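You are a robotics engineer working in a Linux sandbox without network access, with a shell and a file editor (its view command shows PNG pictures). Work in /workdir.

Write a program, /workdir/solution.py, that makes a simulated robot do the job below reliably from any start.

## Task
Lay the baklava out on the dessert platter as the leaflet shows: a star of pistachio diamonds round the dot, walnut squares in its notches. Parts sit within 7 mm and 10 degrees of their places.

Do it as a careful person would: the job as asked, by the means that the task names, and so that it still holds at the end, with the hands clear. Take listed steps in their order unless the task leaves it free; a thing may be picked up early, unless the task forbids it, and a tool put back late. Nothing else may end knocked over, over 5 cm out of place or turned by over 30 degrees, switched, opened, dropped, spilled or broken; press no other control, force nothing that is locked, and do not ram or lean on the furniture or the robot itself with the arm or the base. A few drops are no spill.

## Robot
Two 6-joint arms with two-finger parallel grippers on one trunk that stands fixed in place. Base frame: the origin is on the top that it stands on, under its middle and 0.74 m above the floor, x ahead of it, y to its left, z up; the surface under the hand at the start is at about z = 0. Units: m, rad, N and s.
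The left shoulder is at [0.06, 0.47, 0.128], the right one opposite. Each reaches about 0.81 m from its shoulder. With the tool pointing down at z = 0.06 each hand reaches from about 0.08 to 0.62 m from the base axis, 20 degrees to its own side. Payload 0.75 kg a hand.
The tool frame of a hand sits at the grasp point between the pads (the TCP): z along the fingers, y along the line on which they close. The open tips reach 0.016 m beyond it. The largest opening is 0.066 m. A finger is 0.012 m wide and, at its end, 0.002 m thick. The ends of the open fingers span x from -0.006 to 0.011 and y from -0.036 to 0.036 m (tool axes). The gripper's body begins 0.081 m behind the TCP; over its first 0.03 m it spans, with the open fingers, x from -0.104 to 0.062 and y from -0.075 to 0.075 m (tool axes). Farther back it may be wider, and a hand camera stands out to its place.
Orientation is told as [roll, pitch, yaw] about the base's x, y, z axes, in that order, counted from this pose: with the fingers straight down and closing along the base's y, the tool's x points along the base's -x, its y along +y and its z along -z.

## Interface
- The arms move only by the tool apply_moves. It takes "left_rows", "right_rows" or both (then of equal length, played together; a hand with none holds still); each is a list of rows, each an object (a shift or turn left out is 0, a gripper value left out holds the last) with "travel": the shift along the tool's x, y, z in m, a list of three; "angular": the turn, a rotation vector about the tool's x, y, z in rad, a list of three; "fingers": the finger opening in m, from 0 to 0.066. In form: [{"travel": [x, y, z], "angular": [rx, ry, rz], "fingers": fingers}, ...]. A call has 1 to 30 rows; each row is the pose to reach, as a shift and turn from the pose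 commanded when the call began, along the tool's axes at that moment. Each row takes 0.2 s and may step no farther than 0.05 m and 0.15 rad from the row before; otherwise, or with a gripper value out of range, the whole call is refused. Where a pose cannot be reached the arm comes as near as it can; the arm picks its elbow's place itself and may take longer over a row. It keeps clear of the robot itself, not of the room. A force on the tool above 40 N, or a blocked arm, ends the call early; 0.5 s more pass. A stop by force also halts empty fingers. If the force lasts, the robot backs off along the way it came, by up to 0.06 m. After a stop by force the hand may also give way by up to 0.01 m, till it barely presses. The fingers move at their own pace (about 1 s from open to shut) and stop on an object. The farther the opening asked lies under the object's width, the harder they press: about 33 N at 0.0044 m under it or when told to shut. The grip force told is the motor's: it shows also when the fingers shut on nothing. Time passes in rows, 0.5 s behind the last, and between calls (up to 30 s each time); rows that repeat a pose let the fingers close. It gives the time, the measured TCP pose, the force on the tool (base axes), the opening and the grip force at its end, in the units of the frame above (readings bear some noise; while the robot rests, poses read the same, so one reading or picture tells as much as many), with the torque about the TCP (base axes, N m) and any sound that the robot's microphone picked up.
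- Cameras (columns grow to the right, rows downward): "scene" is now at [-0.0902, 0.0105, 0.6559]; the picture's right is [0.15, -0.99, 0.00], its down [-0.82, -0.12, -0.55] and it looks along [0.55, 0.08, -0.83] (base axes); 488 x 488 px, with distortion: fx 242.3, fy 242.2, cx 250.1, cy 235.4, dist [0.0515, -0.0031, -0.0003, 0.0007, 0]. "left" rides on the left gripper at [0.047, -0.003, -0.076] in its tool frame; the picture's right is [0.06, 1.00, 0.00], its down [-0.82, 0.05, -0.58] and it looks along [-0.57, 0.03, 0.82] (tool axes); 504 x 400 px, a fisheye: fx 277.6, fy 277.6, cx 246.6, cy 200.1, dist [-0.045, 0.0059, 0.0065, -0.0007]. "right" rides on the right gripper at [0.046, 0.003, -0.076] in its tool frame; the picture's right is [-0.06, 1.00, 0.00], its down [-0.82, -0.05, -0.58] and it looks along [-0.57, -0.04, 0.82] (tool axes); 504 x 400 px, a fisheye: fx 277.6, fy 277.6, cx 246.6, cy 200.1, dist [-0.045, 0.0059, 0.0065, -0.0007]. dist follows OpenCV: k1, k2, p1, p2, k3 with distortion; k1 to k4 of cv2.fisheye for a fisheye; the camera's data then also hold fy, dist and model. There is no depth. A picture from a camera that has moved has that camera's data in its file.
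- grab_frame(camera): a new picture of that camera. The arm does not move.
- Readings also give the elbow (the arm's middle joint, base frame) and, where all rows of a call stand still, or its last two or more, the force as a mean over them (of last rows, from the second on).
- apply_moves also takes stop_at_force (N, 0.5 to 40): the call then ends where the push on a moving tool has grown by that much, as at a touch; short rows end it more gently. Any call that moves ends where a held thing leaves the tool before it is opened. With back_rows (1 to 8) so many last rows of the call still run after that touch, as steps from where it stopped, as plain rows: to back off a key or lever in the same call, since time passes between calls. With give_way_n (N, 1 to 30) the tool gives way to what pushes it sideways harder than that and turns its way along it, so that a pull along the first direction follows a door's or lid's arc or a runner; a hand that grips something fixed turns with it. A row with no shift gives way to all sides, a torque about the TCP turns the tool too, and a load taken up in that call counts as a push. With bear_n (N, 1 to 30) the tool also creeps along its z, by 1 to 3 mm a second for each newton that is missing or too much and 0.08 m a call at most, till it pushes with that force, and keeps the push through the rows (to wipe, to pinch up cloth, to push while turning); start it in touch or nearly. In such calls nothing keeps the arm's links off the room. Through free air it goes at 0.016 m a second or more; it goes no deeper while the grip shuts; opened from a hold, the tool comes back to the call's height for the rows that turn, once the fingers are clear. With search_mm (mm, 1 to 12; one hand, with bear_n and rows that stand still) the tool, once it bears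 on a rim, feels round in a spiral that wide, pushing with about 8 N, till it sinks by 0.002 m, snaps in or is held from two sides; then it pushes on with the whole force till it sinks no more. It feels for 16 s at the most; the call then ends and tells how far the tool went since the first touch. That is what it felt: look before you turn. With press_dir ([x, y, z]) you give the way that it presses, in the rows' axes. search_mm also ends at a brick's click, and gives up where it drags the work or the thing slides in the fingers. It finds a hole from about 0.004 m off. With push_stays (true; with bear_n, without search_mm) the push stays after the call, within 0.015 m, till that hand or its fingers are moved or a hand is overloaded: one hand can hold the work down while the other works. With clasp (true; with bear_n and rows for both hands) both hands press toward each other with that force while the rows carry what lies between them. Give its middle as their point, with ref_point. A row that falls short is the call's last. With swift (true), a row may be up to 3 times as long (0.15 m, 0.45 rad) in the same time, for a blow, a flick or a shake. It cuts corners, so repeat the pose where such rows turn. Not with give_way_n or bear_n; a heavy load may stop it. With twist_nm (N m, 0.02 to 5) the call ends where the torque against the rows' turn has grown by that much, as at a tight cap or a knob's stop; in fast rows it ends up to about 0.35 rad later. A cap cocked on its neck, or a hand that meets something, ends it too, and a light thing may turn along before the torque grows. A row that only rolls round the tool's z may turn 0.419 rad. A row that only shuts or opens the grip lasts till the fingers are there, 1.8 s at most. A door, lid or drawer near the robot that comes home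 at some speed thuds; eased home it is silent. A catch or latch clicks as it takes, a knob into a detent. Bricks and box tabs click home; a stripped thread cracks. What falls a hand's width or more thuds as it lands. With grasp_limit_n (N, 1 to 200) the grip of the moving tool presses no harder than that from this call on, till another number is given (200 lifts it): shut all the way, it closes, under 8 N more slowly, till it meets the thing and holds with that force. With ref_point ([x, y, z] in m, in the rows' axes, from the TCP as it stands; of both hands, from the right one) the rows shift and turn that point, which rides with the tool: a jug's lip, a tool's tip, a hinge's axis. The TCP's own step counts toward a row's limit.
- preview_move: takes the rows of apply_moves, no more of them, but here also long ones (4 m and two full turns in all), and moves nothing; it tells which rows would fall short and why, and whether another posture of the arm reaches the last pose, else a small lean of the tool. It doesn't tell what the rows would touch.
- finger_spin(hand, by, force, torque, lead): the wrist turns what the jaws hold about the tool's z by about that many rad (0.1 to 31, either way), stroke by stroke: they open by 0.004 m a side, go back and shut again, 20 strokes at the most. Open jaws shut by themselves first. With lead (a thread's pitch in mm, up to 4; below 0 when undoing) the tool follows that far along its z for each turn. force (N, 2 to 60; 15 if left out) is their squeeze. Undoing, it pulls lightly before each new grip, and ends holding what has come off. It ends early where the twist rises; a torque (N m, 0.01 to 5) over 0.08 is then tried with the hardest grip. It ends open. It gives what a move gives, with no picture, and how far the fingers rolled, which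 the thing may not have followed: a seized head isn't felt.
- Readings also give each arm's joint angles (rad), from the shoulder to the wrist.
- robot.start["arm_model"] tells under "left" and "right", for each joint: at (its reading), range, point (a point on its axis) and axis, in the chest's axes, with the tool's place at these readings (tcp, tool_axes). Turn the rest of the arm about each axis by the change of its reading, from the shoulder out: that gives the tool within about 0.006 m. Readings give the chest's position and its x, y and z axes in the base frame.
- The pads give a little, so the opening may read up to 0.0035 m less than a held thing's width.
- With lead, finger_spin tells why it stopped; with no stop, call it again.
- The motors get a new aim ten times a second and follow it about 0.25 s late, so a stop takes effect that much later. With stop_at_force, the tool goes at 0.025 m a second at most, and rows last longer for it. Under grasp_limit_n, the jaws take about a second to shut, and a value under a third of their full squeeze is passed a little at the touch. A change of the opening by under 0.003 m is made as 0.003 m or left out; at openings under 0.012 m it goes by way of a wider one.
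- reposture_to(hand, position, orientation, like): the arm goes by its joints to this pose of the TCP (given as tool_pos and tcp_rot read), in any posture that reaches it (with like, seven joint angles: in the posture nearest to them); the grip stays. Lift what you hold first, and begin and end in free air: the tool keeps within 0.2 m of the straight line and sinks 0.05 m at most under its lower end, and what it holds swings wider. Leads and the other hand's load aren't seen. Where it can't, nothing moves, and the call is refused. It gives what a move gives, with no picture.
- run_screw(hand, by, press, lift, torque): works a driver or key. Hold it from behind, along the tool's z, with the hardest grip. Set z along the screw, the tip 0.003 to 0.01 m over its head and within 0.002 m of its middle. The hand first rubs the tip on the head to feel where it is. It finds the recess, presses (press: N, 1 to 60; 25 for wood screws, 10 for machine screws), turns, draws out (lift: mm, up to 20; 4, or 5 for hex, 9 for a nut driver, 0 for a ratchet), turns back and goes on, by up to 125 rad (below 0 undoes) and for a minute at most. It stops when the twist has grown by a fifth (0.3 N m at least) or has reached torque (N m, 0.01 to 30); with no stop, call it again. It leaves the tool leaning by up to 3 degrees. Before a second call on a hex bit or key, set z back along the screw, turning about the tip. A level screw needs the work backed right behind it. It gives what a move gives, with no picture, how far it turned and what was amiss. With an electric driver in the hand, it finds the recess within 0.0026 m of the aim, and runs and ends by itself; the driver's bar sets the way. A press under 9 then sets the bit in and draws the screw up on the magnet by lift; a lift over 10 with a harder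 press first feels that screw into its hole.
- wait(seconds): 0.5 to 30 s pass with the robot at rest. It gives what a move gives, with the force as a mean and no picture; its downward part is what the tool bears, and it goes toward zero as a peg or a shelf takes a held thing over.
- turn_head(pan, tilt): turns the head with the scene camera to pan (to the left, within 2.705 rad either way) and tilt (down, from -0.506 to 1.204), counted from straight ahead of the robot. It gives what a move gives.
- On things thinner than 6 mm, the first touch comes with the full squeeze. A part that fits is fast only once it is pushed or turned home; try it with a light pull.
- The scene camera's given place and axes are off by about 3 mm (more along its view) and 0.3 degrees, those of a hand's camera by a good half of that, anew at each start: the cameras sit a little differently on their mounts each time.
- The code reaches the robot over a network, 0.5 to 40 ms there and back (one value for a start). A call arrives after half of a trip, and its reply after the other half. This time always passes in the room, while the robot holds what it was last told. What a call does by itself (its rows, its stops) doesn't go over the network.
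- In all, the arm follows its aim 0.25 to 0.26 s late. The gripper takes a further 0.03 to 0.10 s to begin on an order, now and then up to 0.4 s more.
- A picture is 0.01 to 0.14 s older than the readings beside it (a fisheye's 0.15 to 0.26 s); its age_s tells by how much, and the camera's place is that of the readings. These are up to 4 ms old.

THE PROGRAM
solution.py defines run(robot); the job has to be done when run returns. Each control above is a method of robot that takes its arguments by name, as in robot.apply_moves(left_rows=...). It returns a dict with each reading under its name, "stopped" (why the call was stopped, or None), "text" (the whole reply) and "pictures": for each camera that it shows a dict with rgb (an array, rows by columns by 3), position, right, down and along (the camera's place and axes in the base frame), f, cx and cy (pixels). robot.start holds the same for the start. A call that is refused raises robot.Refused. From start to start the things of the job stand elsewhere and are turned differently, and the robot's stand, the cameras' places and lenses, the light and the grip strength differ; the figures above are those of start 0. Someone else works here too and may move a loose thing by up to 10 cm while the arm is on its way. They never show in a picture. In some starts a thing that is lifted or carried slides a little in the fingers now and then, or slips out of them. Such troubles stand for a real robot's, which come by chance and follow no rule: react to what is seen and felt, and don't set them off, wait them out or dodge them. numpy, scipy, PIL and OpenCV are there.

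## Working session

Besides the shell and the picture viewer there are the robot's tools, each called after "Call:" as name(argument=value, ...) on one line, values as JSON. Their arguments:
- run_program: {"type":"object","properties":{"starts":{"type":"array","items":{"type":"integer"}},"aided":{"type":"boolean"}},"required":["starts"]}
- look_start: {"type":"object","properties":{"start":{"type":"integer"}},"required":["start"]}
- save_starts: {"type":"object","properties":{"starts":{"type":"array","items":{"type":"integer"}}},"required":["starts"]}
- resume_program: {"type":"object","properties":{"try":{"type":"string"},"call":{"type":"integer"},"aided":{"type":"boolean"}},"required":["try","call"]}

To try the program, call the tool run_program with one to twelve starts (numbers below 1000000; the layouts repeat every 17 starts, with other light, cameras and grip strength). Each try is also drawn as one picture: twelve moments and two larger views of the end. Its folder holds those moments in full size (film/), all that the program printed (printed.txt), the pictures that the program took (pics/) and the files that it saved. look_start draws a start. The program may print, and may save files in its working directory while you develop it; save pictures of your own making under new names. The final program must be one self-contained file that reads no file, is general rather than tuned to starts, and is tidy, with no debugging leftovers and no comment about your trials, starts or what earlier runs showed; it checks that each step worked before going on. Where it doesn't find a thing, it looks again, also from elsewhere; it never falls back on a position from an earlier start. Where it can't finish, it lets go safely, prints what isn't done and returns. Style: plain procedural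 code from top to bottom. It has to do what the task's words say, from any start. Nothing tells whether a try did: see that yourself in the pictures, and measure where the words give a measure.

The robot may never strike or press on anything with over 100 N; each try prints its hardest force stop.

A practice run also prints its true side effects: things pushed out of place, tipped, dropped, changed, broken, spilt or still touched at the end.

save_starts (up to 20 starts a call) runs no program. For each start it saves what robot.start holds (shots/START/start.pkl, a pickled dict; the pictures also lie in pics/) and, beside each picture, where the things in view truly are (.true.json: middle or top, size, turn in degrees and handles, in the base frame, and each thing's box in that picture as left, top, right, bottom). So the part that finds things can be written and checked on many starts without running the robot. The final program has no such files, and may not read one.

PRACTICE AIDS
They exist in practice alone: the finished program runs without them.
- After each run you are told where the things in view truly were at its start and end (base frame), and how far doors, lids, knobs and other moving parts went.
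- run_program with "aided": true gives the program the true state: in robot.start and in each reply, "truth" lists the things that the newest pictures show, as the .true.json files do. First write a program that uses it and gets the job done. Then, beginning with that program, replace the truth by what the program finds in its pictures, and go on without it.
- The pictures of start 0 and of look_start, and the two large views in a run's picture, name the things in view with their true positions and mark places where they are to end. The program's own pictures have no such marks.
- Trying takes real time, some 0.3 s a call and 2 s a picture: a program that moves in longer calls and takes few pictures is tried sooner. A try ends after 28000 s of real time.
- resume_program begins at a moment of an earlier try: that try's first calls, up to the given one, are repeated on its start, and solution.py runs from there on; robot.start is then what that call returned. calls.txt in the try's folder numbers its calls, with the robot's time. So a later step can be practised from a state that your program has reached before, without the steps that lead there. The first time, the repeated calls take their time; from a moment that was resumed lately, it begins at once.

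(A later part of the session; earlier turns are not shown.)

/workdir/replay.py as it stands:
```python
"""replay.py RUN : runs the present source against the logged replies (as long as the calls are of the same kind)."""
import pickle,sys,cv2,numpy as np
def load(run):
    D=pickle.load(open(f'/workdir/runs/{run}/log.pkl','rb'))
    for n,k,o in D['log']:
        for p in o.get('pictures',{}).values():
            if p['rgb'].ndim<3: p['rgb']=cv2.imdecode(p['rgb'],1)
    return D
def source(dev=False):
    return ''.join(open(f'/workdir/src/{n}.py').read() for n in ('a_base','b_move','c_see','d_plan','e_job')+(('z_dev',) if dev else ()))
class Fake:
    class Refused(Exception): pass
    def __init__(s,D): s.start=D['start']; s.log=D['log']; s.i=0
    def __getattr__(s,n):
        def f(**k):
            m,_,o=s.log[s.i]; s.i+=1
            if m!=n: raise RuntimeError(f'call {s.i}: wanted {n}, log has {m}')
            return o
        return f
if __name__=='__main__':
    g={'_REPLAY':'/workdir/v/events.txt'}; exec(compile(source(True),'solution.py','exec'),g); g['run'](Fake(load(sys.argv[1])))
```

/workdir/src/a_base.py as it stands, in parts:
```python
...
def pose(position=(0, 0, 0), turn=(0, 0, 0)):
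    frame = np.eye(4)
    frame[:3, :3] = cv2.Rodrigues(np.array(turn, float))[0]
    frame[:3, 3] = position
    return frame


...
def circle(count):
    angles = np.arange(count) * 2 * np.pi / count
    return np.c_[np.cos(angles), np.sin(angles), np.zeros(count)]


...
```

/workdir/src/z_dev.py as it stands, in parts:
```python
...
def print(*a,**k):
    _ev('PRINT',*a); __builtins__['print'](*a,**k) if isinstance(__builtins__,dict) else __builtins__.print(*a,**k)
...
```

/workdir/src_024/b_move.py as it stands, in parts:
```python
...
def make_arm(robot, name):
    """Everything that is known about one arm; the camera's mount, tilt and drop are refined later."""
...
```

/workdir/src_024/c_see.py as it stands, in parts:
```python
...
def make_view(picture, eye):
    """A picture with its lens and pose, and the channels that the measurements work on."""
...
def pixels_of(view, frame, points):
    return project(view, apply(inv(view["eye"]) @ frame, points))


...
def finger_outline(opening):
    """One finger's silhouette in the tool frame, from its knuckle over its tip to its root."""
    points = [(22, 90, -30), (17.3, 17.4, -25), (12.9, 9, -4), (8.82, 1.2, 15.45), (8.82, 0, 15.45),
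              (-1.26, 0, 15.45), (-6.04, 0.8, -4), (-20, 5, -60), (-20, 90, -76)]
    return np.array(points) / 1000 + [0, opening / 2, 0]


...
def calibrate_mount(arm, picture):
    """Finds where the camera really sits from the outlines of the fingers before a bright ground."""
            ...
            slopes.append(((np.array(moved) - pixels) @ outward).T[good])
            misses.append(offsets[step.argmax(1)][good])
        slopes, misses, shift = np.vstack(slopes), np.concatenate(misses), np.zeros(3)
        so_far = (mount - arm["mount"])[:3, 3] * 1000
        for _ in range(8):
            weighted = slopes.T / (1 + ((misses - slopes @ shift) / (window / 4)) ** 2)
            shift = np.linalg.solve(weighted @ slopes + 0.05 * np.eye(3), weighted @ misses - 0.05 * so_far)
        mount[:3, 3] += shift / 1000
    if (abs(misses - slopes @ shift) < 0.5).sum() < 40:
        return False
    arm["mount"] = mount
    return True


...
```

Call:
run_program(starts=[37,35,42,44,47,50,39,38,45,40,48,41], aided=false)

```text
start 37: the program ran to its end; ended at 1027 s after 608 calls; force stops 0; side effects: none; picture: runs/026_start37/film.png
truly, at the start (base frame, m): dessert platter middle [0.346, 0.103, 0.008], turned -93.0 degrees; pistachio baklava middle [0.269, 0.486, 0.018], turned -89.0 degrees; pistachio baklava middle [0.266, 0.381, 0.018], turned -91.0 degrees; pistachio baklava middle [0.34, 0.488, 0.018], turned -94.0 degrees; pistachio baklava middle [0.343, 0.379, 0.018], turned -92.0 degrees; pistachio baklava middle [0.417, 0.489, 0.018], turned -86.0 degrees; pistachio baklava middle [0.416, 0.38, 0.018], turned -90.0 degrees; pistachio baklava middle [0.488, 0.488, 0.018], turned -89.0 degrees; pistachio baklava middle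 [0.492, 0.383, 0.018], turned -94.0 degrees; walnut baklava middle [0.2, -0.191, 0.018], turned -81.0 degrees; walnut baklava middle [0.218, -0.273, 0.018], turned -83.0 degrees; walnut baklava middle [0.269, -0.177, 0.018], turned -78.0 degrees; walnut baklava middle [0.287, -0.256, 0.018], turned -80.0 degrees; walnut baklava middle [0.343, -0.161, 0.018], turned -81.0 degrees; walnut baklava middle [0.36, -0.241, 0.018], turned -75.0 degrees; walnut baklava middle [0.414, -0.143, 0.018], turned -75.0 degrees
truly, at the end (base frame, m): dessert platter middle [0.346, 0.103, 0.008], turned -93.0 degrees; pistachio baklava middle [0.379, 0.132, 0.022], turned -138.0 degrees; pistachio baklava middle [0.388, 0.101, 0.022], turned 176.0 degrees; pistachio baklava middle [0.376, 0.07, 0.022], turned 131.0 degrees; pistachio baklava middle [0.301, 0.107, 0.022], turned 176.0 degrees; pistachio baklava middle [0.312, 0.079, 0.022], turned -138.0 degrees; pistachio baklava middle [0.347, 0.06, 0.022], turned -93.0 degrees; pistachio baklava middle [0.318, 0.136, 0.022], turned 131.0 degrees; pistachio baklava middle [0.348, 0.148, 0.022], turned -94.0 degrees; walnut baklava middle [0.273, 0.141, 0.022], turned -160.0 degrees; walnut baklava middle [0.313, 0.031, 0.022], turned 107.0 degrees; walnut baklava middle [0.32, 0.178, 0.022], turned -26.0 degrees; walnut baklava middle [0.419, 0.067, 0.022], turned -72.0 degrees; walnut baklava middle [0.423, 0.129, 0.022], turned -27.0 degrees; walnut baklava middle [0.382, 0.176, 0.022], turned -72.0 degrees; walnut baklava middle [0.27, 0.078, 0.022], turned -26.0 degrees
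Done: all 16 pieces lie in their places.
calls 608 pics 207 sim 1026.7 cpu 154 stops []
n=16 unclear 0 yaw -4.3 p134:2.0/0 p179:3.0/1 p1:0.7/0 p219:4.2/0 p274:2.9/0 p315:2.6/0 p45:2.1/1 p93:3.0/1 w113:1.5/0 w156:4.4/1 w201:2.6/0 w22:1.5/1 w249:1.6/2 w290:4.2/0 w337:3.2/1 w68:2.5/1

start 35: the program ran to its end; ended at 609 s after 369 calls; force stops 0; side effects: none; picture: runs/026_start35/film.png
truly, at the start (base frame, m): dessert platter middle [0.292, -0.044, 0.008], turned 89.0 degrees; pistachio baklava middle [0.212, 0.322, 0.018], turned -93.0 degrees; pistachio baklava middle [0.202, 0.217, 0.018], turned -95.0 degrees; pistachio baklava middle [0.283, 0.319, 0.018], turned -98.0 degrees; pistachio baklava middle [0.278, 0.209, 0.018], turned -96.0 degrees; pistachio baklava middle [0.36, 0.314, 0.018], turned -90.0 degrees; pistachio baklava middle [0.351, 0.205, 0.018], turned -94.0 degrees; pistachio baklava middle [0.43, 0.309, 0.018], turned -93.0 degrees; pistachio baklava middle [0.427, 0.203, 0.018], turned -98.0 degrees; walnut baklava middle [0.239, -0.304, 0.018], turned -96.0 degrees; walnut baklava middle [0.235, -0.387, 0.018], turned -98.0 degrees; walnut baklava middle [0.31, -0.308, 0.018], turned -93.0 degrees; walnut baklava middle [0.306, -0.389, 0.018], turned -95.0 degrees; walnut baklava middle [0.385, -0.312, 0.018], turned -97.0 degrees; walnut baklava middle [0.381, -0.394, 0.018], turned -90.0 degrees; walnut baklava middle [0.459, -0.314, 0.018], turned -90.0 degrees
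truly, at the end (base frame, m): dessert platter middle [0.292, -0.044, 0.008], turned 89.0 degrees; pistachio baklava middle [0.323, -0.013, 0.022], turned 44.0 degrees; pistachio baklava middle [0.291, 0.0, 0.022], turned -91.0 degrees; pistachio baklava middle [0.323, -0.075, 0.022], turned -45.0 degrees; pistachio baklava middle [0.337, -0.045, 0.022], turned 0.0 degrees; pistachio baklava middle [0.259, -0.076, 0.022], turned 44.0 degrees; pistachio baklava middle [0.288, -0.089, 0.022], turned -92.0 degrees; pistachio baklava middle [0.26, -0.012, 0.022], turned 134.0 degrees; pistachio baklava middle [0.248, -0.044, 0.022], turned -1.0 degrees; walnut baklava middle [0.366, -0.016, 0.022], turned -113.0 degrees; walnut baklava middle [0.365, -0.077, 0.022], turned -68.0 degrees; walnut baklava middle [0.261, 0.028, 0.022], turned -23.0 degrees; walnut baklava middle [0.322, 0.028, 0.022], turned -69.0 degrees; walnut baklava middle [0.217, -0.075, 0.022], turned -24.0 degrees; walnut baklava middle [0.219, -0.013, 0.022], turned 21.0 degrees; walnut baklava middle [0.321, -0.121, 0.022], turned -23.0 degrees
Done: all 16 pieces lie in their places.
calls 369 pics 134 sim 609.0 cpu 99 stops []
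n=16 unclear 0 yaw -0.3 p0:2.2/0 p137:1.5/1 p180:2.4/0 p225:2.1/1 p266:4.9/2 p318:2.4/0 p46:0.6/0 p92:1.5/0 w114:2.8/1 w159:2.7/1 w204:3.0/0 w21:3.0/1 w246:3.8/0 w291:3.7/0 w337:1.7/0 w68:0.6/2

start 42: the program ran to its end; ended at 908 s after 527 calls; force stops 0; side effects: none; picture: runs/026_start42/film.png
truly, at the start (base frame, m): dessert platter middle [0.349, -0.106, 0.008], turned -91.0 degrees; pistachio baklava middle [0.224, 0.298, 0.018], turned -105.0 degrees; pistachio baklava middle [0.194, 0.197, 0.018], turned -106.0 degrees; pistachio baklava middle [0.293, 0.281, 0.018], turned -110.0 degrees; pistachio baklava middle [0.267, 0.174, 0.018], turned -108.0 degrees; pistachio baklava middle [0.368, 0.26, 0.018], turned -101.0 degrees; pistachio baklava middle [0.338, 0.156, 0.018], turned -105.0 degrees; pistachio baklava middle [0.436, 0.241, 0.018], turned -105.0 degrees; pistachio baklava middle [0.412, 0.138, 0.018], turned -110.0 degrees; walnut baklava middle [0.255, -0.378, 0.018], turned -87.0 degrees; walnut baklava middle [0.264, -0.46, 0.018], turned -89.0 degrees; walnut baklava middle [0.325, -0.37, 0.018], turned -84.0 degrees; walnut baklava middle [0.334, -0.451, 0.018], turned -86.0 degrees; walnut baklava middle [0.4, -0.363, 0.018], turned -87.0 degrees; walnut baklava middle [0.409, -0.444, 0.018], turned -81.0 degrees; walnut baklava middle [0.473, -0.352, 0.018], turned -81.0 degrees
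truly, at the end (base frame, m): dessert platter middle [0.349, -0.106, 0.008], turned -91.0 degrees; pistachio baklava middle [0.32, -0.076, 0.022], turned -45.0 degrees; pistachio baklava middle [0.379, -0.138, 0.022], turned 133.0 degrees; pistachio baklava middle [0.38, -0.076, 0.022], turned -137.0 degrees; pistachio baklava middle [0.392, -0.108, 0.022], turned 178.0 degrees; pistachio baklava middle [0.315, -0.138, 0.022], turned -137.0 degrees; pistachio baklava middle [0.348, -0.151, 0.022], turned -92.0 degrees; pistachio baklava middle [0.349, -0.062, 0.022], turned -92.0 degrees; pistachio baklava middle [0.305, -0.105, 0.022], turned 178.0 degrees; walnut baklava middle [0.422, -0.14, 0.022], turned -70.0 degrees; walnut baklava middle [0.315, -0.18, 0.022], turned -70.0 degrees; walnut baklava middle [0.424, -0.078, 0.022], turned -24.0 degrees; walnut baklava middle [0.279, -0.071, 0.022], turned -69.0 degrees; walnut baklava middle [0.318, -0.032, 0.022], turned -24.0 degrees; walnut baklava middle [0.381, -0.032, 0.022], turned -69.0 degrees; walnut baklava middle [0.273, -0.135, 0.022], turned -24.0 degrees
Done: all 16 pieces lie in their places.
calls 527 pics 181 sim 908.3 cpu 142 stops [(406, 'stopped in row 11 (right hand): the held')]
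n=16 unclear 0 yaw 3.0 p135:1.5/0 p180:2.2/0 p225:4.7/0 p272:2.1/0 p315:1.6/1 p358:1.9/1 p45:3.7/3 p90:1.5/0 w114:2.0/0 w154:4.4/1 w203:2.4/0 w21:2.6/0 w247:2.8/1 w291:3.7/0 w336:2.2/0 w68:1.6/1

start 44: the program ran to its end; ended at 829 s after 494 calls; force stops 0; side effects: none; picture: runs/026_start44/film.png
truly, at the start (base frame, m): dessert platter middle [0.377, -0.062, 0.008], turned -90.0 degrees; pistachio baklava middle [0.181, 0.297, 0.018], turned -83.0 degrees; pistachio baklava middle [0.192, 0.192, 0.018], turned -84.0 degrees; pistachio baklava middle [0.251, 0.308, 0.018], turned -87.0 degrees; pistachio baklava middle [0.268, 0.199, 0.018], turned -85.0 degrees; pistachio baklava middle [0.329, 0.318, 0.018], turned -79.0 degrees; pistachio baklava middle [0.34, 0.209, 0.018], turned -83.0 degrees; pistachio baklava middle [0.399, 0.326, 0.018], turned -82.0 degrees; pistachio baklava middle [0.415, 0.221, 0.018], turned -87.0 degrees; walnut baklava middle [0.229, -0.301, 0.018], turned -91.0 degrees; walnut baklava middle [0.231, -0.384, 0.018], turned -93.0 degrees; walnut baklava middle [0.3, -0.299, 0.018], turned -89.0 degrees; walnut baklava middle [0.302, -0.381, 0.018], turned -90.0 degrees; walnut baklava middle [0.375, -0.298, 0.018], turned -92.0 degrees; walnut baklava middle [0.377, -0.38, 0.018], turned -86.0 degrees; walnut baklava middle [0.449, -0.294, 0.018], turned -86.0 degrees
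truly, at the end (base frame, m): dessert platter middle [0.377, -0.062, 0.008], turned -90.0 degrees; pistachio baklava middle [0.345, -0.028, 0.022], turned -45.0 degrees; pistachio baklava middle [0.332, -0.063, 0.022], turned 180.0 degrees; pistachio baklava middle [0.407, -0.032, 0.022], turned -135.0 degrees; pistachio baklava middle [0.419, -0.063, 0.022], turned 180.0 degrees; pistachio baklava middle [0.378, -0.019, 0.022], turned -91.0 degrees; pistachio baklava middle [0.376, -0.108, 0.022], turned -91.0 degrees; pistachio baklava middle [0.408, -0.093, 0.022], turned -44.0 degrees; pistachio baklava middle [0.346, -0.092, 0.022], turned -136.0 degrees; walnut baklava middle [0.448, -0.094, 0.022], turned -67.0 degrees; walnut baklava middle [0.345, -0.136, 0.022], turned -68.0 degrees; walnut baklava middle [0.452, -0.031, 0.022], turned -22.0 degrees; walnut baklava middle [0.306, -0.028, 0.022], turned -68.0 degrees; walnut baklava middle [0.348, 0.013, 0.022], turned -25.0 degrees; walnut baklava middle [0.407, -0.138, 0.022], turned -23.0 degrees; walnut baklava middle [0.301, -0.094, 0.022], turned -24.0 degrees
Done: all 16 pieces lie in their places.
calls 494 pics 163 sim 829.0 cpu 119 stops []
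n=16 unclear 0 yaw 0.5 p134:0.8/2 p180:3.2/0 p225:2.0/1 p269:3.6/1 p314:1.4/0 p359:1.0/2 p45:0.9/1 p89:1.5/0 w111:2.8/2 w155:3.8/2 w203:3.6/1 w22:1.5/0 w247:2.1/1 w291:3.0/1 w335:3.4/0 w69:2.5/3

start 47: the program ran to its end; ended at 823 s after 473 calls; force stops 0; side effects: none; picture: runs/026_start47/film.png
truly, at the start (base frame, m): dessert platter middle [0.382, 0.05, 0.008], turned -89.0 degrees; pistachio baklava middle [0.272, 0.452, 0.018], turned -95.0 degrees; pistachio baklava middle [0.26, 0.348, 0.018], turned -96.0 degrees; pistachio baklava middle [0.343, 0.448, 0.018], turned -99.0 degrees; pistachio baklava middle [0.336, 0.339, 0.018], turned -97.0 degrees; pistachio baklava middle [0.42, 0.442, 0.018], turned -91.0 degrees; pistachio baklava middle [0.409, 0.333, 0.018], turned -95.0 degrees; pistachio baklava middle [0.49, 0.435, 0.018], turned -94.0 degrees; pistachio baklava middle [0.485, 0.329, 0.018], turned -99.0 degrees; walnut baklava middle [0.172, -0.226, 0.018], turned -81.0 degrees; walnut baklava middle [0.189, -0.307, 0.018], turned -83.0 degrees; walnut baklava middle [0.241, -0.211, 0.018], turned -78.0 degrees; walnut baklava middle [0.259, -0.291, 0.018], turned -80.0 degrees; walnut baklava middle [0.315, -0.196, 0.018], turned -82.0 degrees; walnut baklava middle [0.332, -0.277, 0.018], turned -75.0 degrees; walnut baklava middle [0.387, -0.179, 0.018], turned -75.0 degrees
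truly, at the end (base frame, m): dessert platter middle [0.382, 0.05, 0.008], turned -89.0 degrees; pistachio baklava middle [0.412, 0.083, 0.022], turned -135.0 degrees; pistachio baklava middle [0.427, 0.05, 0.022], turned -180.0 degrees; pistachio baklava middle [0.411, 0.019, 0.022], turned 135.0 degrees; pistachio baklava middle [0.335, 0.049, 0.022], turned -180.0 degrees; pistachio baklava middle [0.349, 0.019, 0.022], turned -135.0 degrees; pistachio baklava middle [0.382, 0.005, 0.022], turned -90.0 degrees; pistachio baklava middle [0.348, 0.083, 0.022], turned 134.0 degrees; pistachio baklava middle [0.382, 0.093, 0.022], turned -90.0 degrees; walnut baklava middle [0.307, 0.081, 0.022], turned 23.0 degrees; walnut baklava middle [0.351, -0.026, 0.022], turned -157.0 degrees; walnut baklava middle [0.456, 0.08, 0.022], turned 67.0 degrees; walnut baklava middle [0.456, 0.021, 0.022], turned 113.0 degrees; walnut baklava middle [0.351, 0.124, 0.022], turned -23.0 degrees; walnut baklava middle [0.412, 0.126, 0.022], turned -68.0 degrees; walnut baklava middle [0.306, 0.017, 0.022], turned -22.0 degrees
Done: all 16 pieces lie in their places.
calls 473 pics 161 sim 823.2 cpu 119 stops []
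n=16 unclear 0 yaw 3.6 p135:4.4/1 p181:4.9/1 p223:3.6/1 p270:2.4/1 p313:2.0/0 p360:2.4/1 p48:2.5/0 p91:1.3/0 w112:2.0/1 w157:2.3/0 w203:4.9/0 w22:1.9/0 w247:3.2/0 w292:3.1/2 w338:0.8/0 w68:2.8/1

start 50: the program ran to its end; ended at 778 s after 450 calls; force stops 0; side effects: none; picture: runs/026_start50/film.png
truly, at the start (base frame, m): dessert platter middle [0.341, -0.053, 0.008], turned -88.0 degrees; pistachio baklava middle [0.185, 0.309, 0.018], turned -92.0 degrees; pistachio baklava middle [0.178, 0.204, 0.018], turned -93.0 degrees; pistachio baklava middle [0.255, 0.308, 0.018], turned -96.0 degrees; pistachio baklava middle [0.254, 0.198, 0.018], turned -95.0 degrees; pistachio baklava middle [0.333, 0.305, 0.018], turned -88.0 degrees; pistachio baklava middle [0.327, 0.196, 0.018], turned -92.0 degrees; pistachio baklava middle [0.403, 0.302, 0.018], turned -91.0 degrees; pistachio baklava middle [0.403, 0.196, 0.018], turned -96.0 degrees; walnut baklava middle [0.277, -0.287, 0.018], turned -102.0 degrees; walnut baklava middle [0.264, -0.37, 0.018], turned -104.0 degrees; walnut baklava middle [0.347, -0.299, 0.018], turned -99.0 degrees; walnut baklava middle [0.334, -0.379, 0.018], turned -101.0 degrees; walnut baklava middle [0.421, -0.312, 0.018], turned -103.0 degrees; walnut baklava middle [0.408, -0.393, 0.018], turned -96.0 degrees; walnut baklava middle [0.494, -0.322, 0.018], turned -96.0 degrees
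truly, at the end (base frame, m): dessert platter middle [0.341, -0.053, 0.008], turned -88.0 degrees; pistachio baklava middle [0.309, -0.023, 0.022], turned -43.0 degrees; pistachio baklava middle [0.298, -0.054, 0.022], turned -177.0 degrees; pistachio baklava middle [0.371, -0.022, 0.022], turned 46.0 degrees; pistachio baklava middle [0.383, -0.052, 0.022], turned -178.0 degrees; pistachio baklava middle [0.338, -0.008, 0.022], turned -88.0 degrees; pistachio baklava middle [0.341, -0.099, 0.022], turned -88.0 degrees; pistachio baklava middle [0.373, -0.083, 0.022], turned -43.0 degrees; pistachio baklava middle [0.311, -0.087, 0.022], turned -134.0 degrees; walnut baklava middle [0.307, 0.019, 0.022], turned -111.0 degrees; walnut baklava middle [0.311, -0.129, 0.022], turned -65.0 degrees; walnut baklava middle [0.415, -0.021, 0.022], turned -20.0 degrees; walnut baklava middle [0.369, 0.023, 0.022], turned 115.0 degrees; walnut baklava middle [0.268, -0.088, 0.022], turned -24.0 degrees; walnut baklava middle [0.264, -0.027, 0.022], turned -65.0 degrees; walnut baklava middle [0.373, -0.128, 0.022], turned -21.0 degrees
Done: all 16 pieces lie in their places.
calls 450 pics 155 sim 777.7 cpu 116 stops []
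n=16 unclear 0 yaw 3.2 p135:0.7/0 p177:2.4/1 p226:3.4/0 p269:2.9/0 p316:1.0/1 p359:0.4/1 p45:0.8/1 p91:2.1/0 w113:0.8/0 w159:3.5/0 w204:2.5/4 w21:2.2/0 w247:2.3/0 w292:3.4/0 w337:1.1/1 w67:3.1/0

start 39: the program ran to its end; ended at 827 s after 493 calls; force stops 0; side effects: none; picture: runs/026_start39/film.png
truly, at the start (base frame, m): dessert platter middle [0.391, 0.106, 0.008], turned -90.0 degrees; pistachio baklava middle [0.286, 0.473, 0.018], turned -86.0 degrees; pistachio baklava middle [0.289, 0.368, 0.018], turned -88.0 degrees; pistachio baklava middle [0.357, 0.479, 0.018], turned -91.0 degrees; pistachio baklava middle [0.366, 0.37, 0.018], turned -89.0 degrees; pistachio baklava middle [0.434, 0.484, 0.018], turned -83.0 degrees; pistachio baklava middle [0.438, 0.375, 0.018], turned -87.0 degrees; pistachio baklava middle [0.505, 0.487, 0.018], turned -86.0 degrees; pistachio baklava middle [0.514, 0.381, 0.018], turned -91.0 degrees; walnut baklava middle [0.28, -0.147, 0.018], turned -104.0 degrees; walnut baklava middle [0.263, -0.229, 0.018], turned -106.0 degrees; walnut baklava middle [0.349, -0.162, 0.018], turned -102.0 degrees; walnut baklava middle [0.333, -0.241, 0.018], turned -103.0 degrees; walnut baklava middle [0.423, -0.177, 0.018], turned -105.0 degrees; walnut baklava middle [0.406, -0.258, 0.018], turned -99.0 degrees; walnut baklava middle [0.496, -0.19, 0.018], turned -99.0 degrees
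truly, at the end (base frame, m): dessert platter middle [0.391, 0.106, 0.008], turned -90.0 degrees; pistachio baklava middle [0.359, 0.137, 0.022], turned -45.0 degrees; pistachio baklava middle [0.422, 0.138, 0.022], turned -135.0 degrees; pistachio baklava middle [0.39, 0.151, 0.022], turned -90.0 degrees; pistachio baklava middle [0.394, 0.064, 0.022], turned -89.0 degrees; pistachio baklava middle [0.361, 0.075, 0.022], turned -135.0 degrees; pistachio baklava middle [0.346, 0.107, 0.022], turned -180.0 degrees; pistachio baklava middle [0.421, 0.076, 0.022], turned 135.0 degrees; pistachio baklava middle [0.434, 0.107, 0.022], turned -180.0 degrees; walnut baklava middle [0.464, 0.138, 0.022], turned -113.0 degrees; walnut baklava middle [0.359, 0.031, 0.022], turned -157.0 degrees; walnut baklava middle [0.361, 0.18, 0.022], turned -113.0 degrees; walnut baklava middle [0.315, 0.074, 0.022], turned -115.0 degrees; walnut baklava middle [0.42, 0.031, 0.022], turned -112.0 degrees; walnut baklava middle [0.317, 0.138, 0.022], turned -69.0 degrees; walnut baklava middle [0.423, 0.18, 0.022], turned -68.0 degrees
Done: all 16 pieces lie in their places.
calls 493 pics 170 sim 827.5 cpu 121 stops []
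n=16 unclear 0 yaw 1.0 p136:3.3/0 p178:3.7/1 p226:2.6/2 p273:2.7/1 p2:1.4/0 p315:0.1/1 p46:1.2/1 p91:1.5/2 w113:1.3/0 w157:2.0/1 w203:3.5/2 w23:1.7/0 w247:2.7/0 w291:2.5/1 w337:2.2/2 w68:2.1/0

start 38: the program ran to its end; ended at 928 s after 538 calls; force stops 0; side effects: none; picture: runs/026_start38/film.png
truly, at the start (base frame, m): dessert platter middle [0.335, -0.1, 0.008], turned -93.0 degrees; pistachio baklava middle [0.088, 0.255, 0.018], turned -91.0 degrees; pistachio baklava middle [0.083, 0.15, 0.018], turned -92.0 degrees; pistachio baklava middle [0.159, 0.256, 0.018], turned -96.0 degrees; pistachio baklava middle [0.159, 0.146, 0.018], turned -94.0 degrees; pistachio baklava middle [0.237, 0.254, 0.018], turned -87.0 degrees; pistachio baklava middle [0.232, 0.145, 0.018], turned -91.0 degrees; pistachio baklava middle [0.307, 0.252, 0.018], turned -91.0 degrees; pistachio baklava middle [0.308, 0.146, 0.018], turned -95.0 degrees; walnut baklava middle [0.223, -0.349, 0.018], turned -91.0 degrees; walnut baklava middle [0.226, -0.432, 0.018], turned -93.0 degrees; walnut baklava middle [0.294, -0.347, 0.018], turned -88.0 degrees; walnut baklava middle [0.297, -0.429, 0.018], turned -90.0 degrees; walnut baklava middle [0.369, -0.346, 0.018], turned -92.0 degrees; walnut baklava middle [0.372, -0.428, 0.018], turned -85.0 degrees; walnut baklava middle [0.443, -0.341, 0.018], turned -85.0 degrees
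truly, at the end (base frame, m): dessert platter middle [0.335, -0.1, 0.008], turned -93.0 degrees; pistachio baklava middle [0.305, -0.068, 0.022], turned -47.0 degrees; pistachio baklava middle [0.377, -0.102, 0.022], turned -3.0 degrees; pistachio baklava middle [0.365, -0.07, 0.022], turned -138.0 degrees; pistachio baklava middle [0.333, -0.146, 0.022], turned -93.0 degrees; pistachio baklava middle [0.3, -0.131, 0.022], turned -138.0 degrees; pistachio baklava middle [0.288, -0.098, 0.022], turned 178.0 degrees; pistachio baklava middle [0.364, -0.132, 0.022], turned 132.0 degrees; pistachio baklava middle [0.335, -0.058, 0.022], turned -93.0 degrees; walnut baklava middle [0.367, -0.027, 0.022], turned -71.0 degrees; walnut baklava middle [0.3, -0.172, 0.022], turned -69.0 degrees; walnut baklava middle [0.41, -0.073, 0.022], turned -26.0 degrees; walnut baklava middle [0.26, -0.066, 0.022], turned -70.0 degrees; walnut baklava middle [0.306, -0.026, 0.022], turned -26.0 degrees; walnut baklava middle [0.361, -0.177, 0.022], turned 65.0 degrees; walnut baklava middle [0.257, -0.128, 0.022], turned -26.0 degrees
Done: all 16 pieces lie in their places.
calls 538 pics 186 sim 927.9 cpu 143 stops []
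n=16 unclear 0 yaw -1.7 p135:0.6/0 p180:5.3/2 p226:4.6/1 p269:3.5/0 p316:1.1/2 p360:0.8/1 p47:1.8/1 p92:1.3/0 w114:2.8/0 w158:3.6/1 w204:3.1/1 w22:0.8/1 w247:1.6/1 w292:3.4/0 w337:1.3/0 w68:2.2/2

start 45: the program ran to its end; ended at 859 s after 503 calls; force stops 0; side effects: none; picture: runs/026_start45/film.png
truly, at the start (base frame, m): dessert platter middle [0.411, -0.097, 0.008], turned -87.0 degrees; pistachio baklava middle [0.245, 0.301, 0.018], turned -99.0 degrees; pistachio baklava middle [0.225, 0.198, 0.018], turned -100.0 degrees; pistachio baklava middle [0.316, 0.292, 0.018], turned -104.0 degrees; pistachio baklava middle [0.3, 0.183, 0.018], turned -102.0 degrees; pistachio baklava middle [0.392, 0.279, 0.018], turned -95.0 degrees; pistachio baklava middle [0.373, 0.172, 0.018], turned -99.0 degrees; pistachio baklava middle [0.462, 0.267, 0.018], turned -99.0 degrees; pistachio baklava middle [0.448, 0.162, 0.018], turned -104.0 degrees; walnut baklava middle [0.27, -0.357, 0.018], turned -95.0 degrees; walnut baklava middle [0.266, -0.44, 0.018], turned -97.0 degrees; walnut baklava middle [0.34, -0.36, 0.018], turned -92.0 degrees; walnut baklava middle [0.337, -0.441, 0.018], turned -94.0 degrees; walnut baklava middle [0.415, -0.363, 0.018], turned -96.0 degrees; walnut baklava middle [0.412, -0.445, 0.018], turned -89.0 degrees; walnut baklava middle [0.489, -0.364, 0.018], turned -89.0 degrees
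truly, at the end (base frame, m): dessert platter middle [0.411, -0.097, 0.008], turned -87.0 degrees; pistachio baklava middle [0.379, -0.067, 0.022], turned -42.0 degrees; pistachio baklava middle [0.444, -0.125, 0.022], turned -41.0 degrees; pistachio baklava middle [0.442, -0.062, 0.022], turned 48.0 degrees; pistachio baklava middle [0.454, -0.093, 0.022], turned -177.0 degrees; pistachio baklava middle [0.381, -0.13, 0.022], turned -131.0 degrees; pistachio baklava middle [0.412, -0.142, 0.022], turned -87.0 degrees; pistachio baklava middle [0.409, -0.054, 0.022], turned -87.0 degrees; pistachio baklava middle [0.366, -0.099, 0.022], turned -177.0 degrees; walnut baklava middle [0.439, -0.02, 0.022], turned 116.0 degrees; walnut baklava middle [0.383, -0.172, 0.022], turned -65.0 degrees; walnut baklava middle [0.483, -0.063, 0.022], turned -21.0 degrees; walnut baklava middle [0.333, -0.072, 0.022], turned -65.0 degrees; walnut baklava middle [0.375, -0.025, 0.022], turned -19.0 degrees; walnut baklava middle [0.445, -0.172, 0.022], turned -19.0 degrees; walnut baklava middle [0.337, -0.133, 0.022], turned -20.0 degrees
Done: all 16 pieces lie in their places.
calls 503 pics 171 sim 859.0 cpu 125 stops []
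n=16 unclear 0 yaw 3.4 p134:0.8/0 p179:2.0/0 p1:1.2/1 p226:1.4/1 p267:3.4/0 p316:0.5/1 p45:3.2/0 p88:1.5/1 w115:2.8/2 w159:3.7/1 w203:3.4/0 w21:2.1/0 w247:2.0/1 w291:3.7/0 w338:0.9/2 w67:3.6/0

start 40: the program ran to its end; ended at 781 s after 433 calls; force stops 0; side effects: none; picture: runs/026_start40/film.png
truly, at the start (base frame, m): dessert platter middle [0.363, 0.056, 0.008], turned -88.0 degrees; pistachio baklava middle [0.232, 0.408, 0.018], turned -90.0 degrees; pistachio baklava middle [0.229, 0.302, 0.018], turned -91.0 degrees; pistachio baklava middle [0.303, 0.409, 0.018], turned -95.0 degrees; pistachio baklava middle [0.305, 0.299, 0.018], turned -93.0 degrees; pistachio baklava middle [0.381, 0.408, 0.018], turned -86.0 degrees; pistachio baklava middle [0.378, 0.299, 0.018], turned -90.0 degrees; pistachio baklava middle [0.451, 0.407, 0.018], turned -90.0 degrees; pistachio baklava middle [0.454, 0.301, 0.018], turned -95.0 degrees; walnut baklava middle [0.175, -0.18, 0.018], turned -110.0 degrees; walnut baklava middle [0.151, -0.259, 0.018], turned -112.0 degrees; walnut baklava middle [0.242, -0.2, 0.018], turned -107.0 degrees; walnut baklava middle [0.219, -0.278, 0.018], turned -109.0 degrees; walnut baklava middle [0.314, -0.223, 0.018], turned -110.0 degrees; walnut baklava middle [0.291, -0.301, 0.018], turned -104.0 degrees; walnut baklava middle [0.386, -0.242, 0.018], turned -104.0 degrees
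truly, at the end (base frame, m): dessert platter middle [0.363, 0.056, 0.008], turned -88.0 degrees; pistachio baklava middle [0.393, 0.088, 0.022], turned -135.0 degrees; pistachio baklava middle [0.395, 0.025, 0.022], turned 136.0 degrees; pistachio baklava middle [0.333, 0.023, 0.022], turned -132.0 degrees; pistachio baklava middle [0.362, 0.101, 0.022], turned -89.0 degrees; pistachio baklava middle [0.406, 0.057, 0.022], turned -178.0 degrees; pistachio baklava middle [0.365, 0.012, 0.022], turned -89.0 degrees; pistachio baklava middle [0.331, 0.086, 0.022], turned 137.0 degrees; pistachio baklava middle [0.318, 0.054, 0.022], turned -178.0 degrees; walnut baklava middle [0.328, 0.13, 0.022], turned -112.0 degrees; walnut baklava middle [0.333, -0.019, 0.022], turned -155.0 degrees; walnut baklava middle [0.436, 0.089, 0.022], turned -112.0 degrees; walnut baklava middle [0.439, 0.028, 0.022], turned -155.0 degrees; walnut baklava middle [0.289, 0.022, 0.022], turned -111.0 degrees; walnut baklava middle [0.391, 0.131, 0.022], turned -67.0 degrees; walnut baklava middle [0.395, -0.019, 0.022], turned -21.0 degrees
Done: all 16 pieces lie in their places.
calls 433 pics 146 sim 781.2 cpu 112 stops [(41, 'stopped in row 6 (left hand): the held t')]
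n=16 unclear 0 yaw 1.7 p135:2.2/0 p180:1.7/1 p1:1.0/1 p226:3.7/1 p270:1.0/1 p315:2.5/1 p45:1.2/1 p90:2.2/1 w113:3.5/2 w156:3.6/1 w203:3.3/0 w23:1.3/1 w247:2.1/1 w292:2.9/1 w338:1.7/0 w67:1.8/1

start 48: the program ran to its end; ended at 45 s after 21 calls; force stops 0; side effects: none; picture: runs/026_start48/film.png
truly, at the start (base frame, m): dessert platter middle [0.396, 0.052, 0.008], turned -90.0 degrees; pistachio baklava middle [0.237, 0.421, 0.018], turned -94.0 degrees; pistachio baklava middle [0.227, 0.316, 0.018], turned -95.0 degrees; pistachio baklava middle [0.308, 0.417, 0.018], turned -98.0 degrees; pistachio baklava middle [0.303, 0.308, 0.018], turned -97.0 degrees; pistachio baklava middle [0.386, 0.412, 0.018], turned -90.0 degrees; pistachio baklava middle [0.376, 0.303, 0.018], turned -94.0 degrees; pistachio baklava middle [0.456, 0.406, 0.018], turned -93.0 degrees; pistachio baklava middle [0.452, 0.3, 0.018], turned -98.0 degrees; walnut baklava middle [0.157, -0.182, 0.018], turned -94.0 degrees; walnut baklava middle [0.155, -0.265, 0.018], turned -96.0 degrees; walnut baklava middle [0.228, -0.184, 0.018], turned -91.0 degrees; walnut baklava middle [0.227, -0.265, 0.018], turned -93.0 degrees; walnut baklava middle [0.303, -0.186, 0.018], turned -95.0 degrees; walnut baklava middle [0.302, -0.268, 0.018], turned -88.0 degrees; walnut baklava middle [0.377, -0.185, 0.018], turned -88.0 degrees
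truly, at the end (base frame, m): dessert platter middle [0.396, 0.052, 0.008], turned -90.0 degrees; pistachio baklava middle [0.237, 0.421, 0.018], turned -94.0 degrees; pistachio baklava middle [0.227, 0.316, 0.018], turned -95.0 degrees; pistachio baklava middle [0.308, 0.417, 0.018], turned -98.0 degrees; pistachio baklava middle [0.303, 0.308, 0.018], turned -97.0 degrees; pistachio baklava middle [0.386, 0.412, 0.018], turned -90.0 degrees; pistachio baklava middle [0.376, 0.303, 0.018], turned -94.0 degrees; pistachio baklava middle [0.456, 0.406, 0.018], turned -93.0 degrees; pistachio baklava middle [0.452, 0.3, 0.018], turned -98.0 degrees; walnut baklava middle [0.157, -0.182, 0.018], turned -94.0 degrees; walnut baklava middle [0.155, -0.265, 0.018], turned -96.0 degrees; walnut baklava middle [0.228, -0.184, 0.018], turned -91.0 degrees; walnut baklava middle [0.227, -0.265, 0.018], turned -93.0 degrees; walnut baklava middle [0.303, -0.186, 0.018], turned -95.0 degrees; walnut baklava middle [0.302, -0.268, 0.018], turned -88.0 degrees; walnut baklava middle [0.377, -0.185, 0.018], turned -88.0 degrees
Not done: a hand's camera doesn't make out the platter and the fingers.
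8 of the 8 pistachio pieces are not in their places.
8 of the 8 walnut pieces are not in their places.
calls 21 pics 9 sim 44.6 cpu 1 stops []

start 41: the program ran to its end; ended at 965 s after 547 calls; force stops 0; side effects: none; picture: runs/026_start41/film.png
truly, at the start (base frame, m): dessert platter middle [0.402, 0.059, 0.008], turned -89.0 degrees; pistachio baklava middle [0.259, 0.434, 0.018], turned -93.0 degrees; pistachio baklava middle [0.25, 0.329, 0.018], turned -95.0 degrees; pistachio baklava middle [0.33, 0.432, 0.018], turned -98.0 degrees; pistachio baklava middle [0.326, 0.322, 0.018], turned -96.0 degrees; pistachio baklava middle [0.407, 0.427, 0.018], turned -89.0 degrees; pistachio baklava middle [0.399, 0.318, 0.018], turned -94.0 degrees; pistachio baklava middle [0.478, 0.422, 0.018], turned -93.0 degrees; pistachio baklava middle [0.474, 0.316, 0.018], turned -98.0 degrees; walnut baklava middle [0.218, -0.196, 0.018], turned -98.0 degrees; walnut baklava middle [0.21, -0.279, 0.018], turned -100.0 degrees; walnut baklava middle [0.288, -0.202, 0.018], turned -95.0 degrees; walnut baklava middle [0.281, -0.284, 0.018], turned -97.0 degrees; walnut baklava middle [0.363, -0.21, 0.018], turned -99.0 degrees; walnut baklava middle [0.356, -0.292, 0.018], turned -92.0 degrees; walnut baklava middle [0.437, -0.214, 0.018], turned -92.0 degrees
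truly, at the end (base frame, m): dessert platter middle [0.402, 0.059, 0.008], turned -89.0 degrees; pistachio baklava middle [0.371, 0.09, 0.022], turned -46.0 degrees; pistachio baklava middle [0.444, 0.059, 0.022], turned 1.0 degrees; pistachio baklava middle [0.431, 0.09, 0.022], turned -135.0 degrees; pistachio baklava middle [0.358, 0.059, 0.022], turned -179.0 degrees; pistachio baklava middle [0.435, 0.027, 0.022], turned 137.0 degrees; pistachio baklava middle [0.401, 0.018, 0.022], turned -90.0 degrees; pistachio baklava middle [0.371, 0.029, 0.022], turned -135.0 degrees; pistachio baklava middle [0.401, 0.105, 0.022], turned -89.0 degrees; walnut baklava middle [0.476, 0.09, 0.022], turned 158.0 degrees; walnut baklava middle [0.373, -0.016, 0.022], turned -157.0 degrees; walnut baklava middle [0.372, 0.134, 0.022], turned 158.0 degrees; walnut baklava middle [0.478, 0.029, 0.022], turned -159.0 degrees; walnut baklava middle [0.434, -0.015, 0.022], turned -110.0 degrees; walnut baklava middle [0.33, 0.029, 0.022], turned 68.0 degrees; walnut baklava middle [0.431, 0.135, 0.022], turned -67.0 degrees
Done: all 16 pieces lie in their places.
calls 547 pics 188 sim 964.9 cpu 135 stops []
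n=16 unclear 0 yaw -2.2 p0:1.8/0 p135:2.6/1 p179:2.9/0 p224:2.1/0 p267:2.4/1 p315:3.4/0 p48:2.4/0 p91:3.0/0 w112:2.4/0 w157:2.4/0 w202:1.2/0 w22:0.8/0 w247:2.3/3 w292:2.4/2 w337:2.7/1 w69:2.3/1
```

```bash
cd /workdir && cut -c1-170 runs/026_start48/events.txt; cat show.py; python3 - <<'E'
from replay import *
L=load('026_start48')['log']
print([(i+1,k['camera']) for i,(n,k,o) in enumerate(L) if n=='grab_frame'])
ims=[cv2.resize(o['pictures'][k['camera']]['rgb'],(504,400)) for n,k,o in L if n=='grab_frame']
cv2.imwrite('v/a.png',np.vstack([np.hstack(ims[0:2]),np.hstack([ims[5],ims[7]])])[...,::-1])
E
```

```text
3 travel left True goal [320.3, 470.2, 220.0] err [-0.4, 0.3, -0.8] rot [0.1, 0.3, -0.1] w 0.066 t 4.8
4 travel right True goal [320.3, -469.8, 220.0] err [-0.2, -0.4, -0.9] rot [-0.1, 0.1, -0.1] w 0.066 t 6.1
6 travel right True goal [379.1, 19.0, 135.8] err [-0.8, -0.7, -1.2] rot [-0.2, 0.0, 0.3] w 0.066 t 10.9
7 calibrate_mount right False [47.4, 2.0, -75.7]
8 travel right True goal [320.3, -469.8, 220.0] err [-0.5, -0.4, -0.7] rot [-0.1, 0.2, 0.2] w 0.066 t 15.8
10 travel right True goal [379.1, 19.0, 135.8] err [-0.0, 0.1, -0.5] rot [-0.1, 0.1, -0.3] w 0.066 t 20.6
11 calibrate_mount right False [47.4, 2.0, -75.7]
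12 travel right True goal [320.3, -469.8, 220.0] err [-1.1, 0.7, -0.3] rot [0.1, -0.0, 0.2] w 0.066 t 25.4
14 travel right True goal [389.4, 17.2, 136.7] err [0.1, -0.2, 0.4] rot [0.1, 0.1, 0.1] w 0.066 t 30.2
15 calibrate_mount right False [47.4, 2.0, -75.7]
16 travel right True goal [320.3, -469.8, 220.0] err [0.5, -0.5, -0.3] rot [0.0, 0.2, -0.1] w 0.066 t 35.0
18 travel right True goal [371.5, 26.2, 136.2] err [0.5, 0.1, 0.4] rot [-0.1, 0.1, -0.1] w 0.066 t 39.8
19 calibrate_mount right False [47.4, 2.0, -75.7]
20 travel right True goal [320.3, -469.8, 220.0] err [0.9, 0.2, -0.8] rot [0.1, -0.1, -0.0] w 0.066 t 44.6
21 PRINT Not done: a hand's camera doesn't make out the platter and the fingers.
21 PRINT 8 of the 8 pistachio pieces are not in their places.
21 PRINT 8 of the 8 walnut pieces are not in their places.
"""show.py run:call[,call..] ... -> v/a.png montage (raw pictures from log.pkl)"""
import sys,cv2,pickle,numpy as np
ims=[]
for a in sys.argv[1:]:
    run,calls=a.split(':')
    L=pickle.load(open(f'/workdir/runs/{run}/log.pkl','rb'))['log']
    for c in calls.split(','):
        i=int(c)-1
        while not L[i][2].get('pictures'): i-=1
        p=list(L[i][2]['pictures'].values())[0]
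        im=cv2.resize(cv2.imdecode(p['rgb'],1)[...,::-1].copy(),(504,400))
        ims.append(cv2.putText(im,f'{run[-7:]} {i+1}',(5,390),0,0.6,(0,255,0),2))
n=4 if len(ims)>6 else 3 if len(ims)>4 else min(len(ims),2); ims+=[0*ims[0]]*(-len(ims)%n)
cv2.imwrite('/workdir/v/a.png',np.vstack([np.hstack(ims[i:i+n]) for i in range(0,len(ims),n)]))
[(5, 'scene'), (7, 'right'), (9, 'scene'), (11, 'right'), (13, 'scene'), (15, 'right'), (17, 'scene'), (19, 'right'), (21, 'scene')]
```

View /workdir/v/a.png

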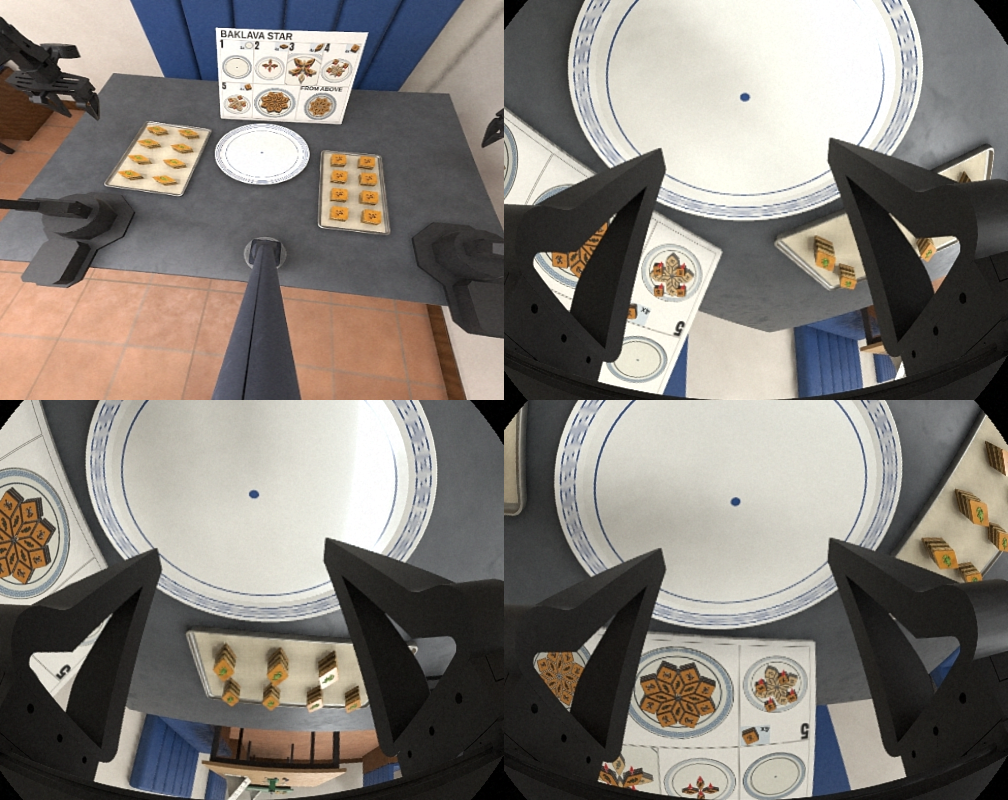

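```bash
cd /workdir && cat > e14.py <<'E'
from replay import *
import glob
src=source().replace("    if (abs(misses - slopes @ shift) < 0.5).sum() < 40:","    DBG[:]=[misses - slopes @ shift, mount.copy(), so_far+shift]\n    if (abs(misses - slopes @ shift) < 0.5).sum() < 40:")
DBG=[]; exec(src)
np.set_printoptions(precision=1,suppress=True,linewidth=200)
D=load('026_start48'); rb=Fake(D); arm=make_arm(rb,'right'); ims=[]
for i in (6,14,18):
    p=D['log'][i][2]['pictures']['right']; a=dict(arm); ok=calibrate_mount(a,p); print(i,ok,(abs(DBG[0])<0.5).sum(),len(DBG[0]),DBG[2]); print(DBG[0])
    v=make_view(p,DBG[1]); im=cv2.resize(p['rgb'][100:330,100:400,::-1].copy(),None,fx=4,fy=4,interpolation=cv2.INTER_CUBIC)
    im=(255*(im/255)**0.6).astype('u1')
    pts=finger_outline(arm['opening'])
    for side in (1,-1):
        for pair in ([2,3],[4,5],[5,6]):
            f,l=pts[pair]*[1,side,1]
            for q in pixels_of(v,pose(),f+np.linspace(0.2,0.85,12)[:,None]*(l-f)): cv2.circle(im,tuple(np.round((q-100+0.5)*4-0.5).astype(int).tolist()),1,(0,0,255),-1)
    ims.append(im)
cv2.imwrite('v/a.png',ims[2][:640])
E
python3 e14.py
```

```text
6 False 33 45 [-1.1  0.2  1.7]
[ 0.7 -1.2  0.4  0.  -0.2  0.   0.  -0.2 -0.  -0.1  0.1  0.  -0.2 -0.  -0.1 -0.3 -0.2  0.4 -0.3 -0.3 -0.1 -0.2 -0.2  0.3  0.   0.2  0.3  0.2  0.1  0.2  0.2 -0.   0.4  0.2 -0.  -1.  -1.  -1.  -0.9
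 -0.8 -1.  -0.9 -0.7 -1.  -0.8]
14 False 31 44 [-1.1  0.2  1.7]
[ 0.5  0.1 -0.1  0.  -0.1 -0.2 -0.1 -0.  -0.1  1.1 -0.1 -0.3 -0.4 -0.2  0.1 -0.4 -0.4 -0.2 -0.3 -0.2  0.5  0.8  0.2  0.2  0.2  0.1  0.2  0.2 -0.   0.3  0.3 -0.  -0.9 -0.8 -0.9 -1.1 -0.5 -0.9 -0.5
 -0.5 -0.7 -0.4 -0.5 -0.8]
18 False 33 46 [-1.1  0.2  1.7]
[-1.2  0.5 -0.1 -0.  -0.  -0.  -0.1 -0.1 -0.2 -0.  -0.1 -0.1  0.  -0.  -0.3 -0.1  0.2 -0.2 -0.3 -0.1 -0.2 -0.2  0.3  0.   0.2  0.3  0.2  0.1  0.3  0.2  0.   0.4  0.3  0.  -1.  -0.9 -0.9 -1.  -0.7
 -1.  -1.  -0.7 -0.9 -0.9 -0.7 -0.9]
```

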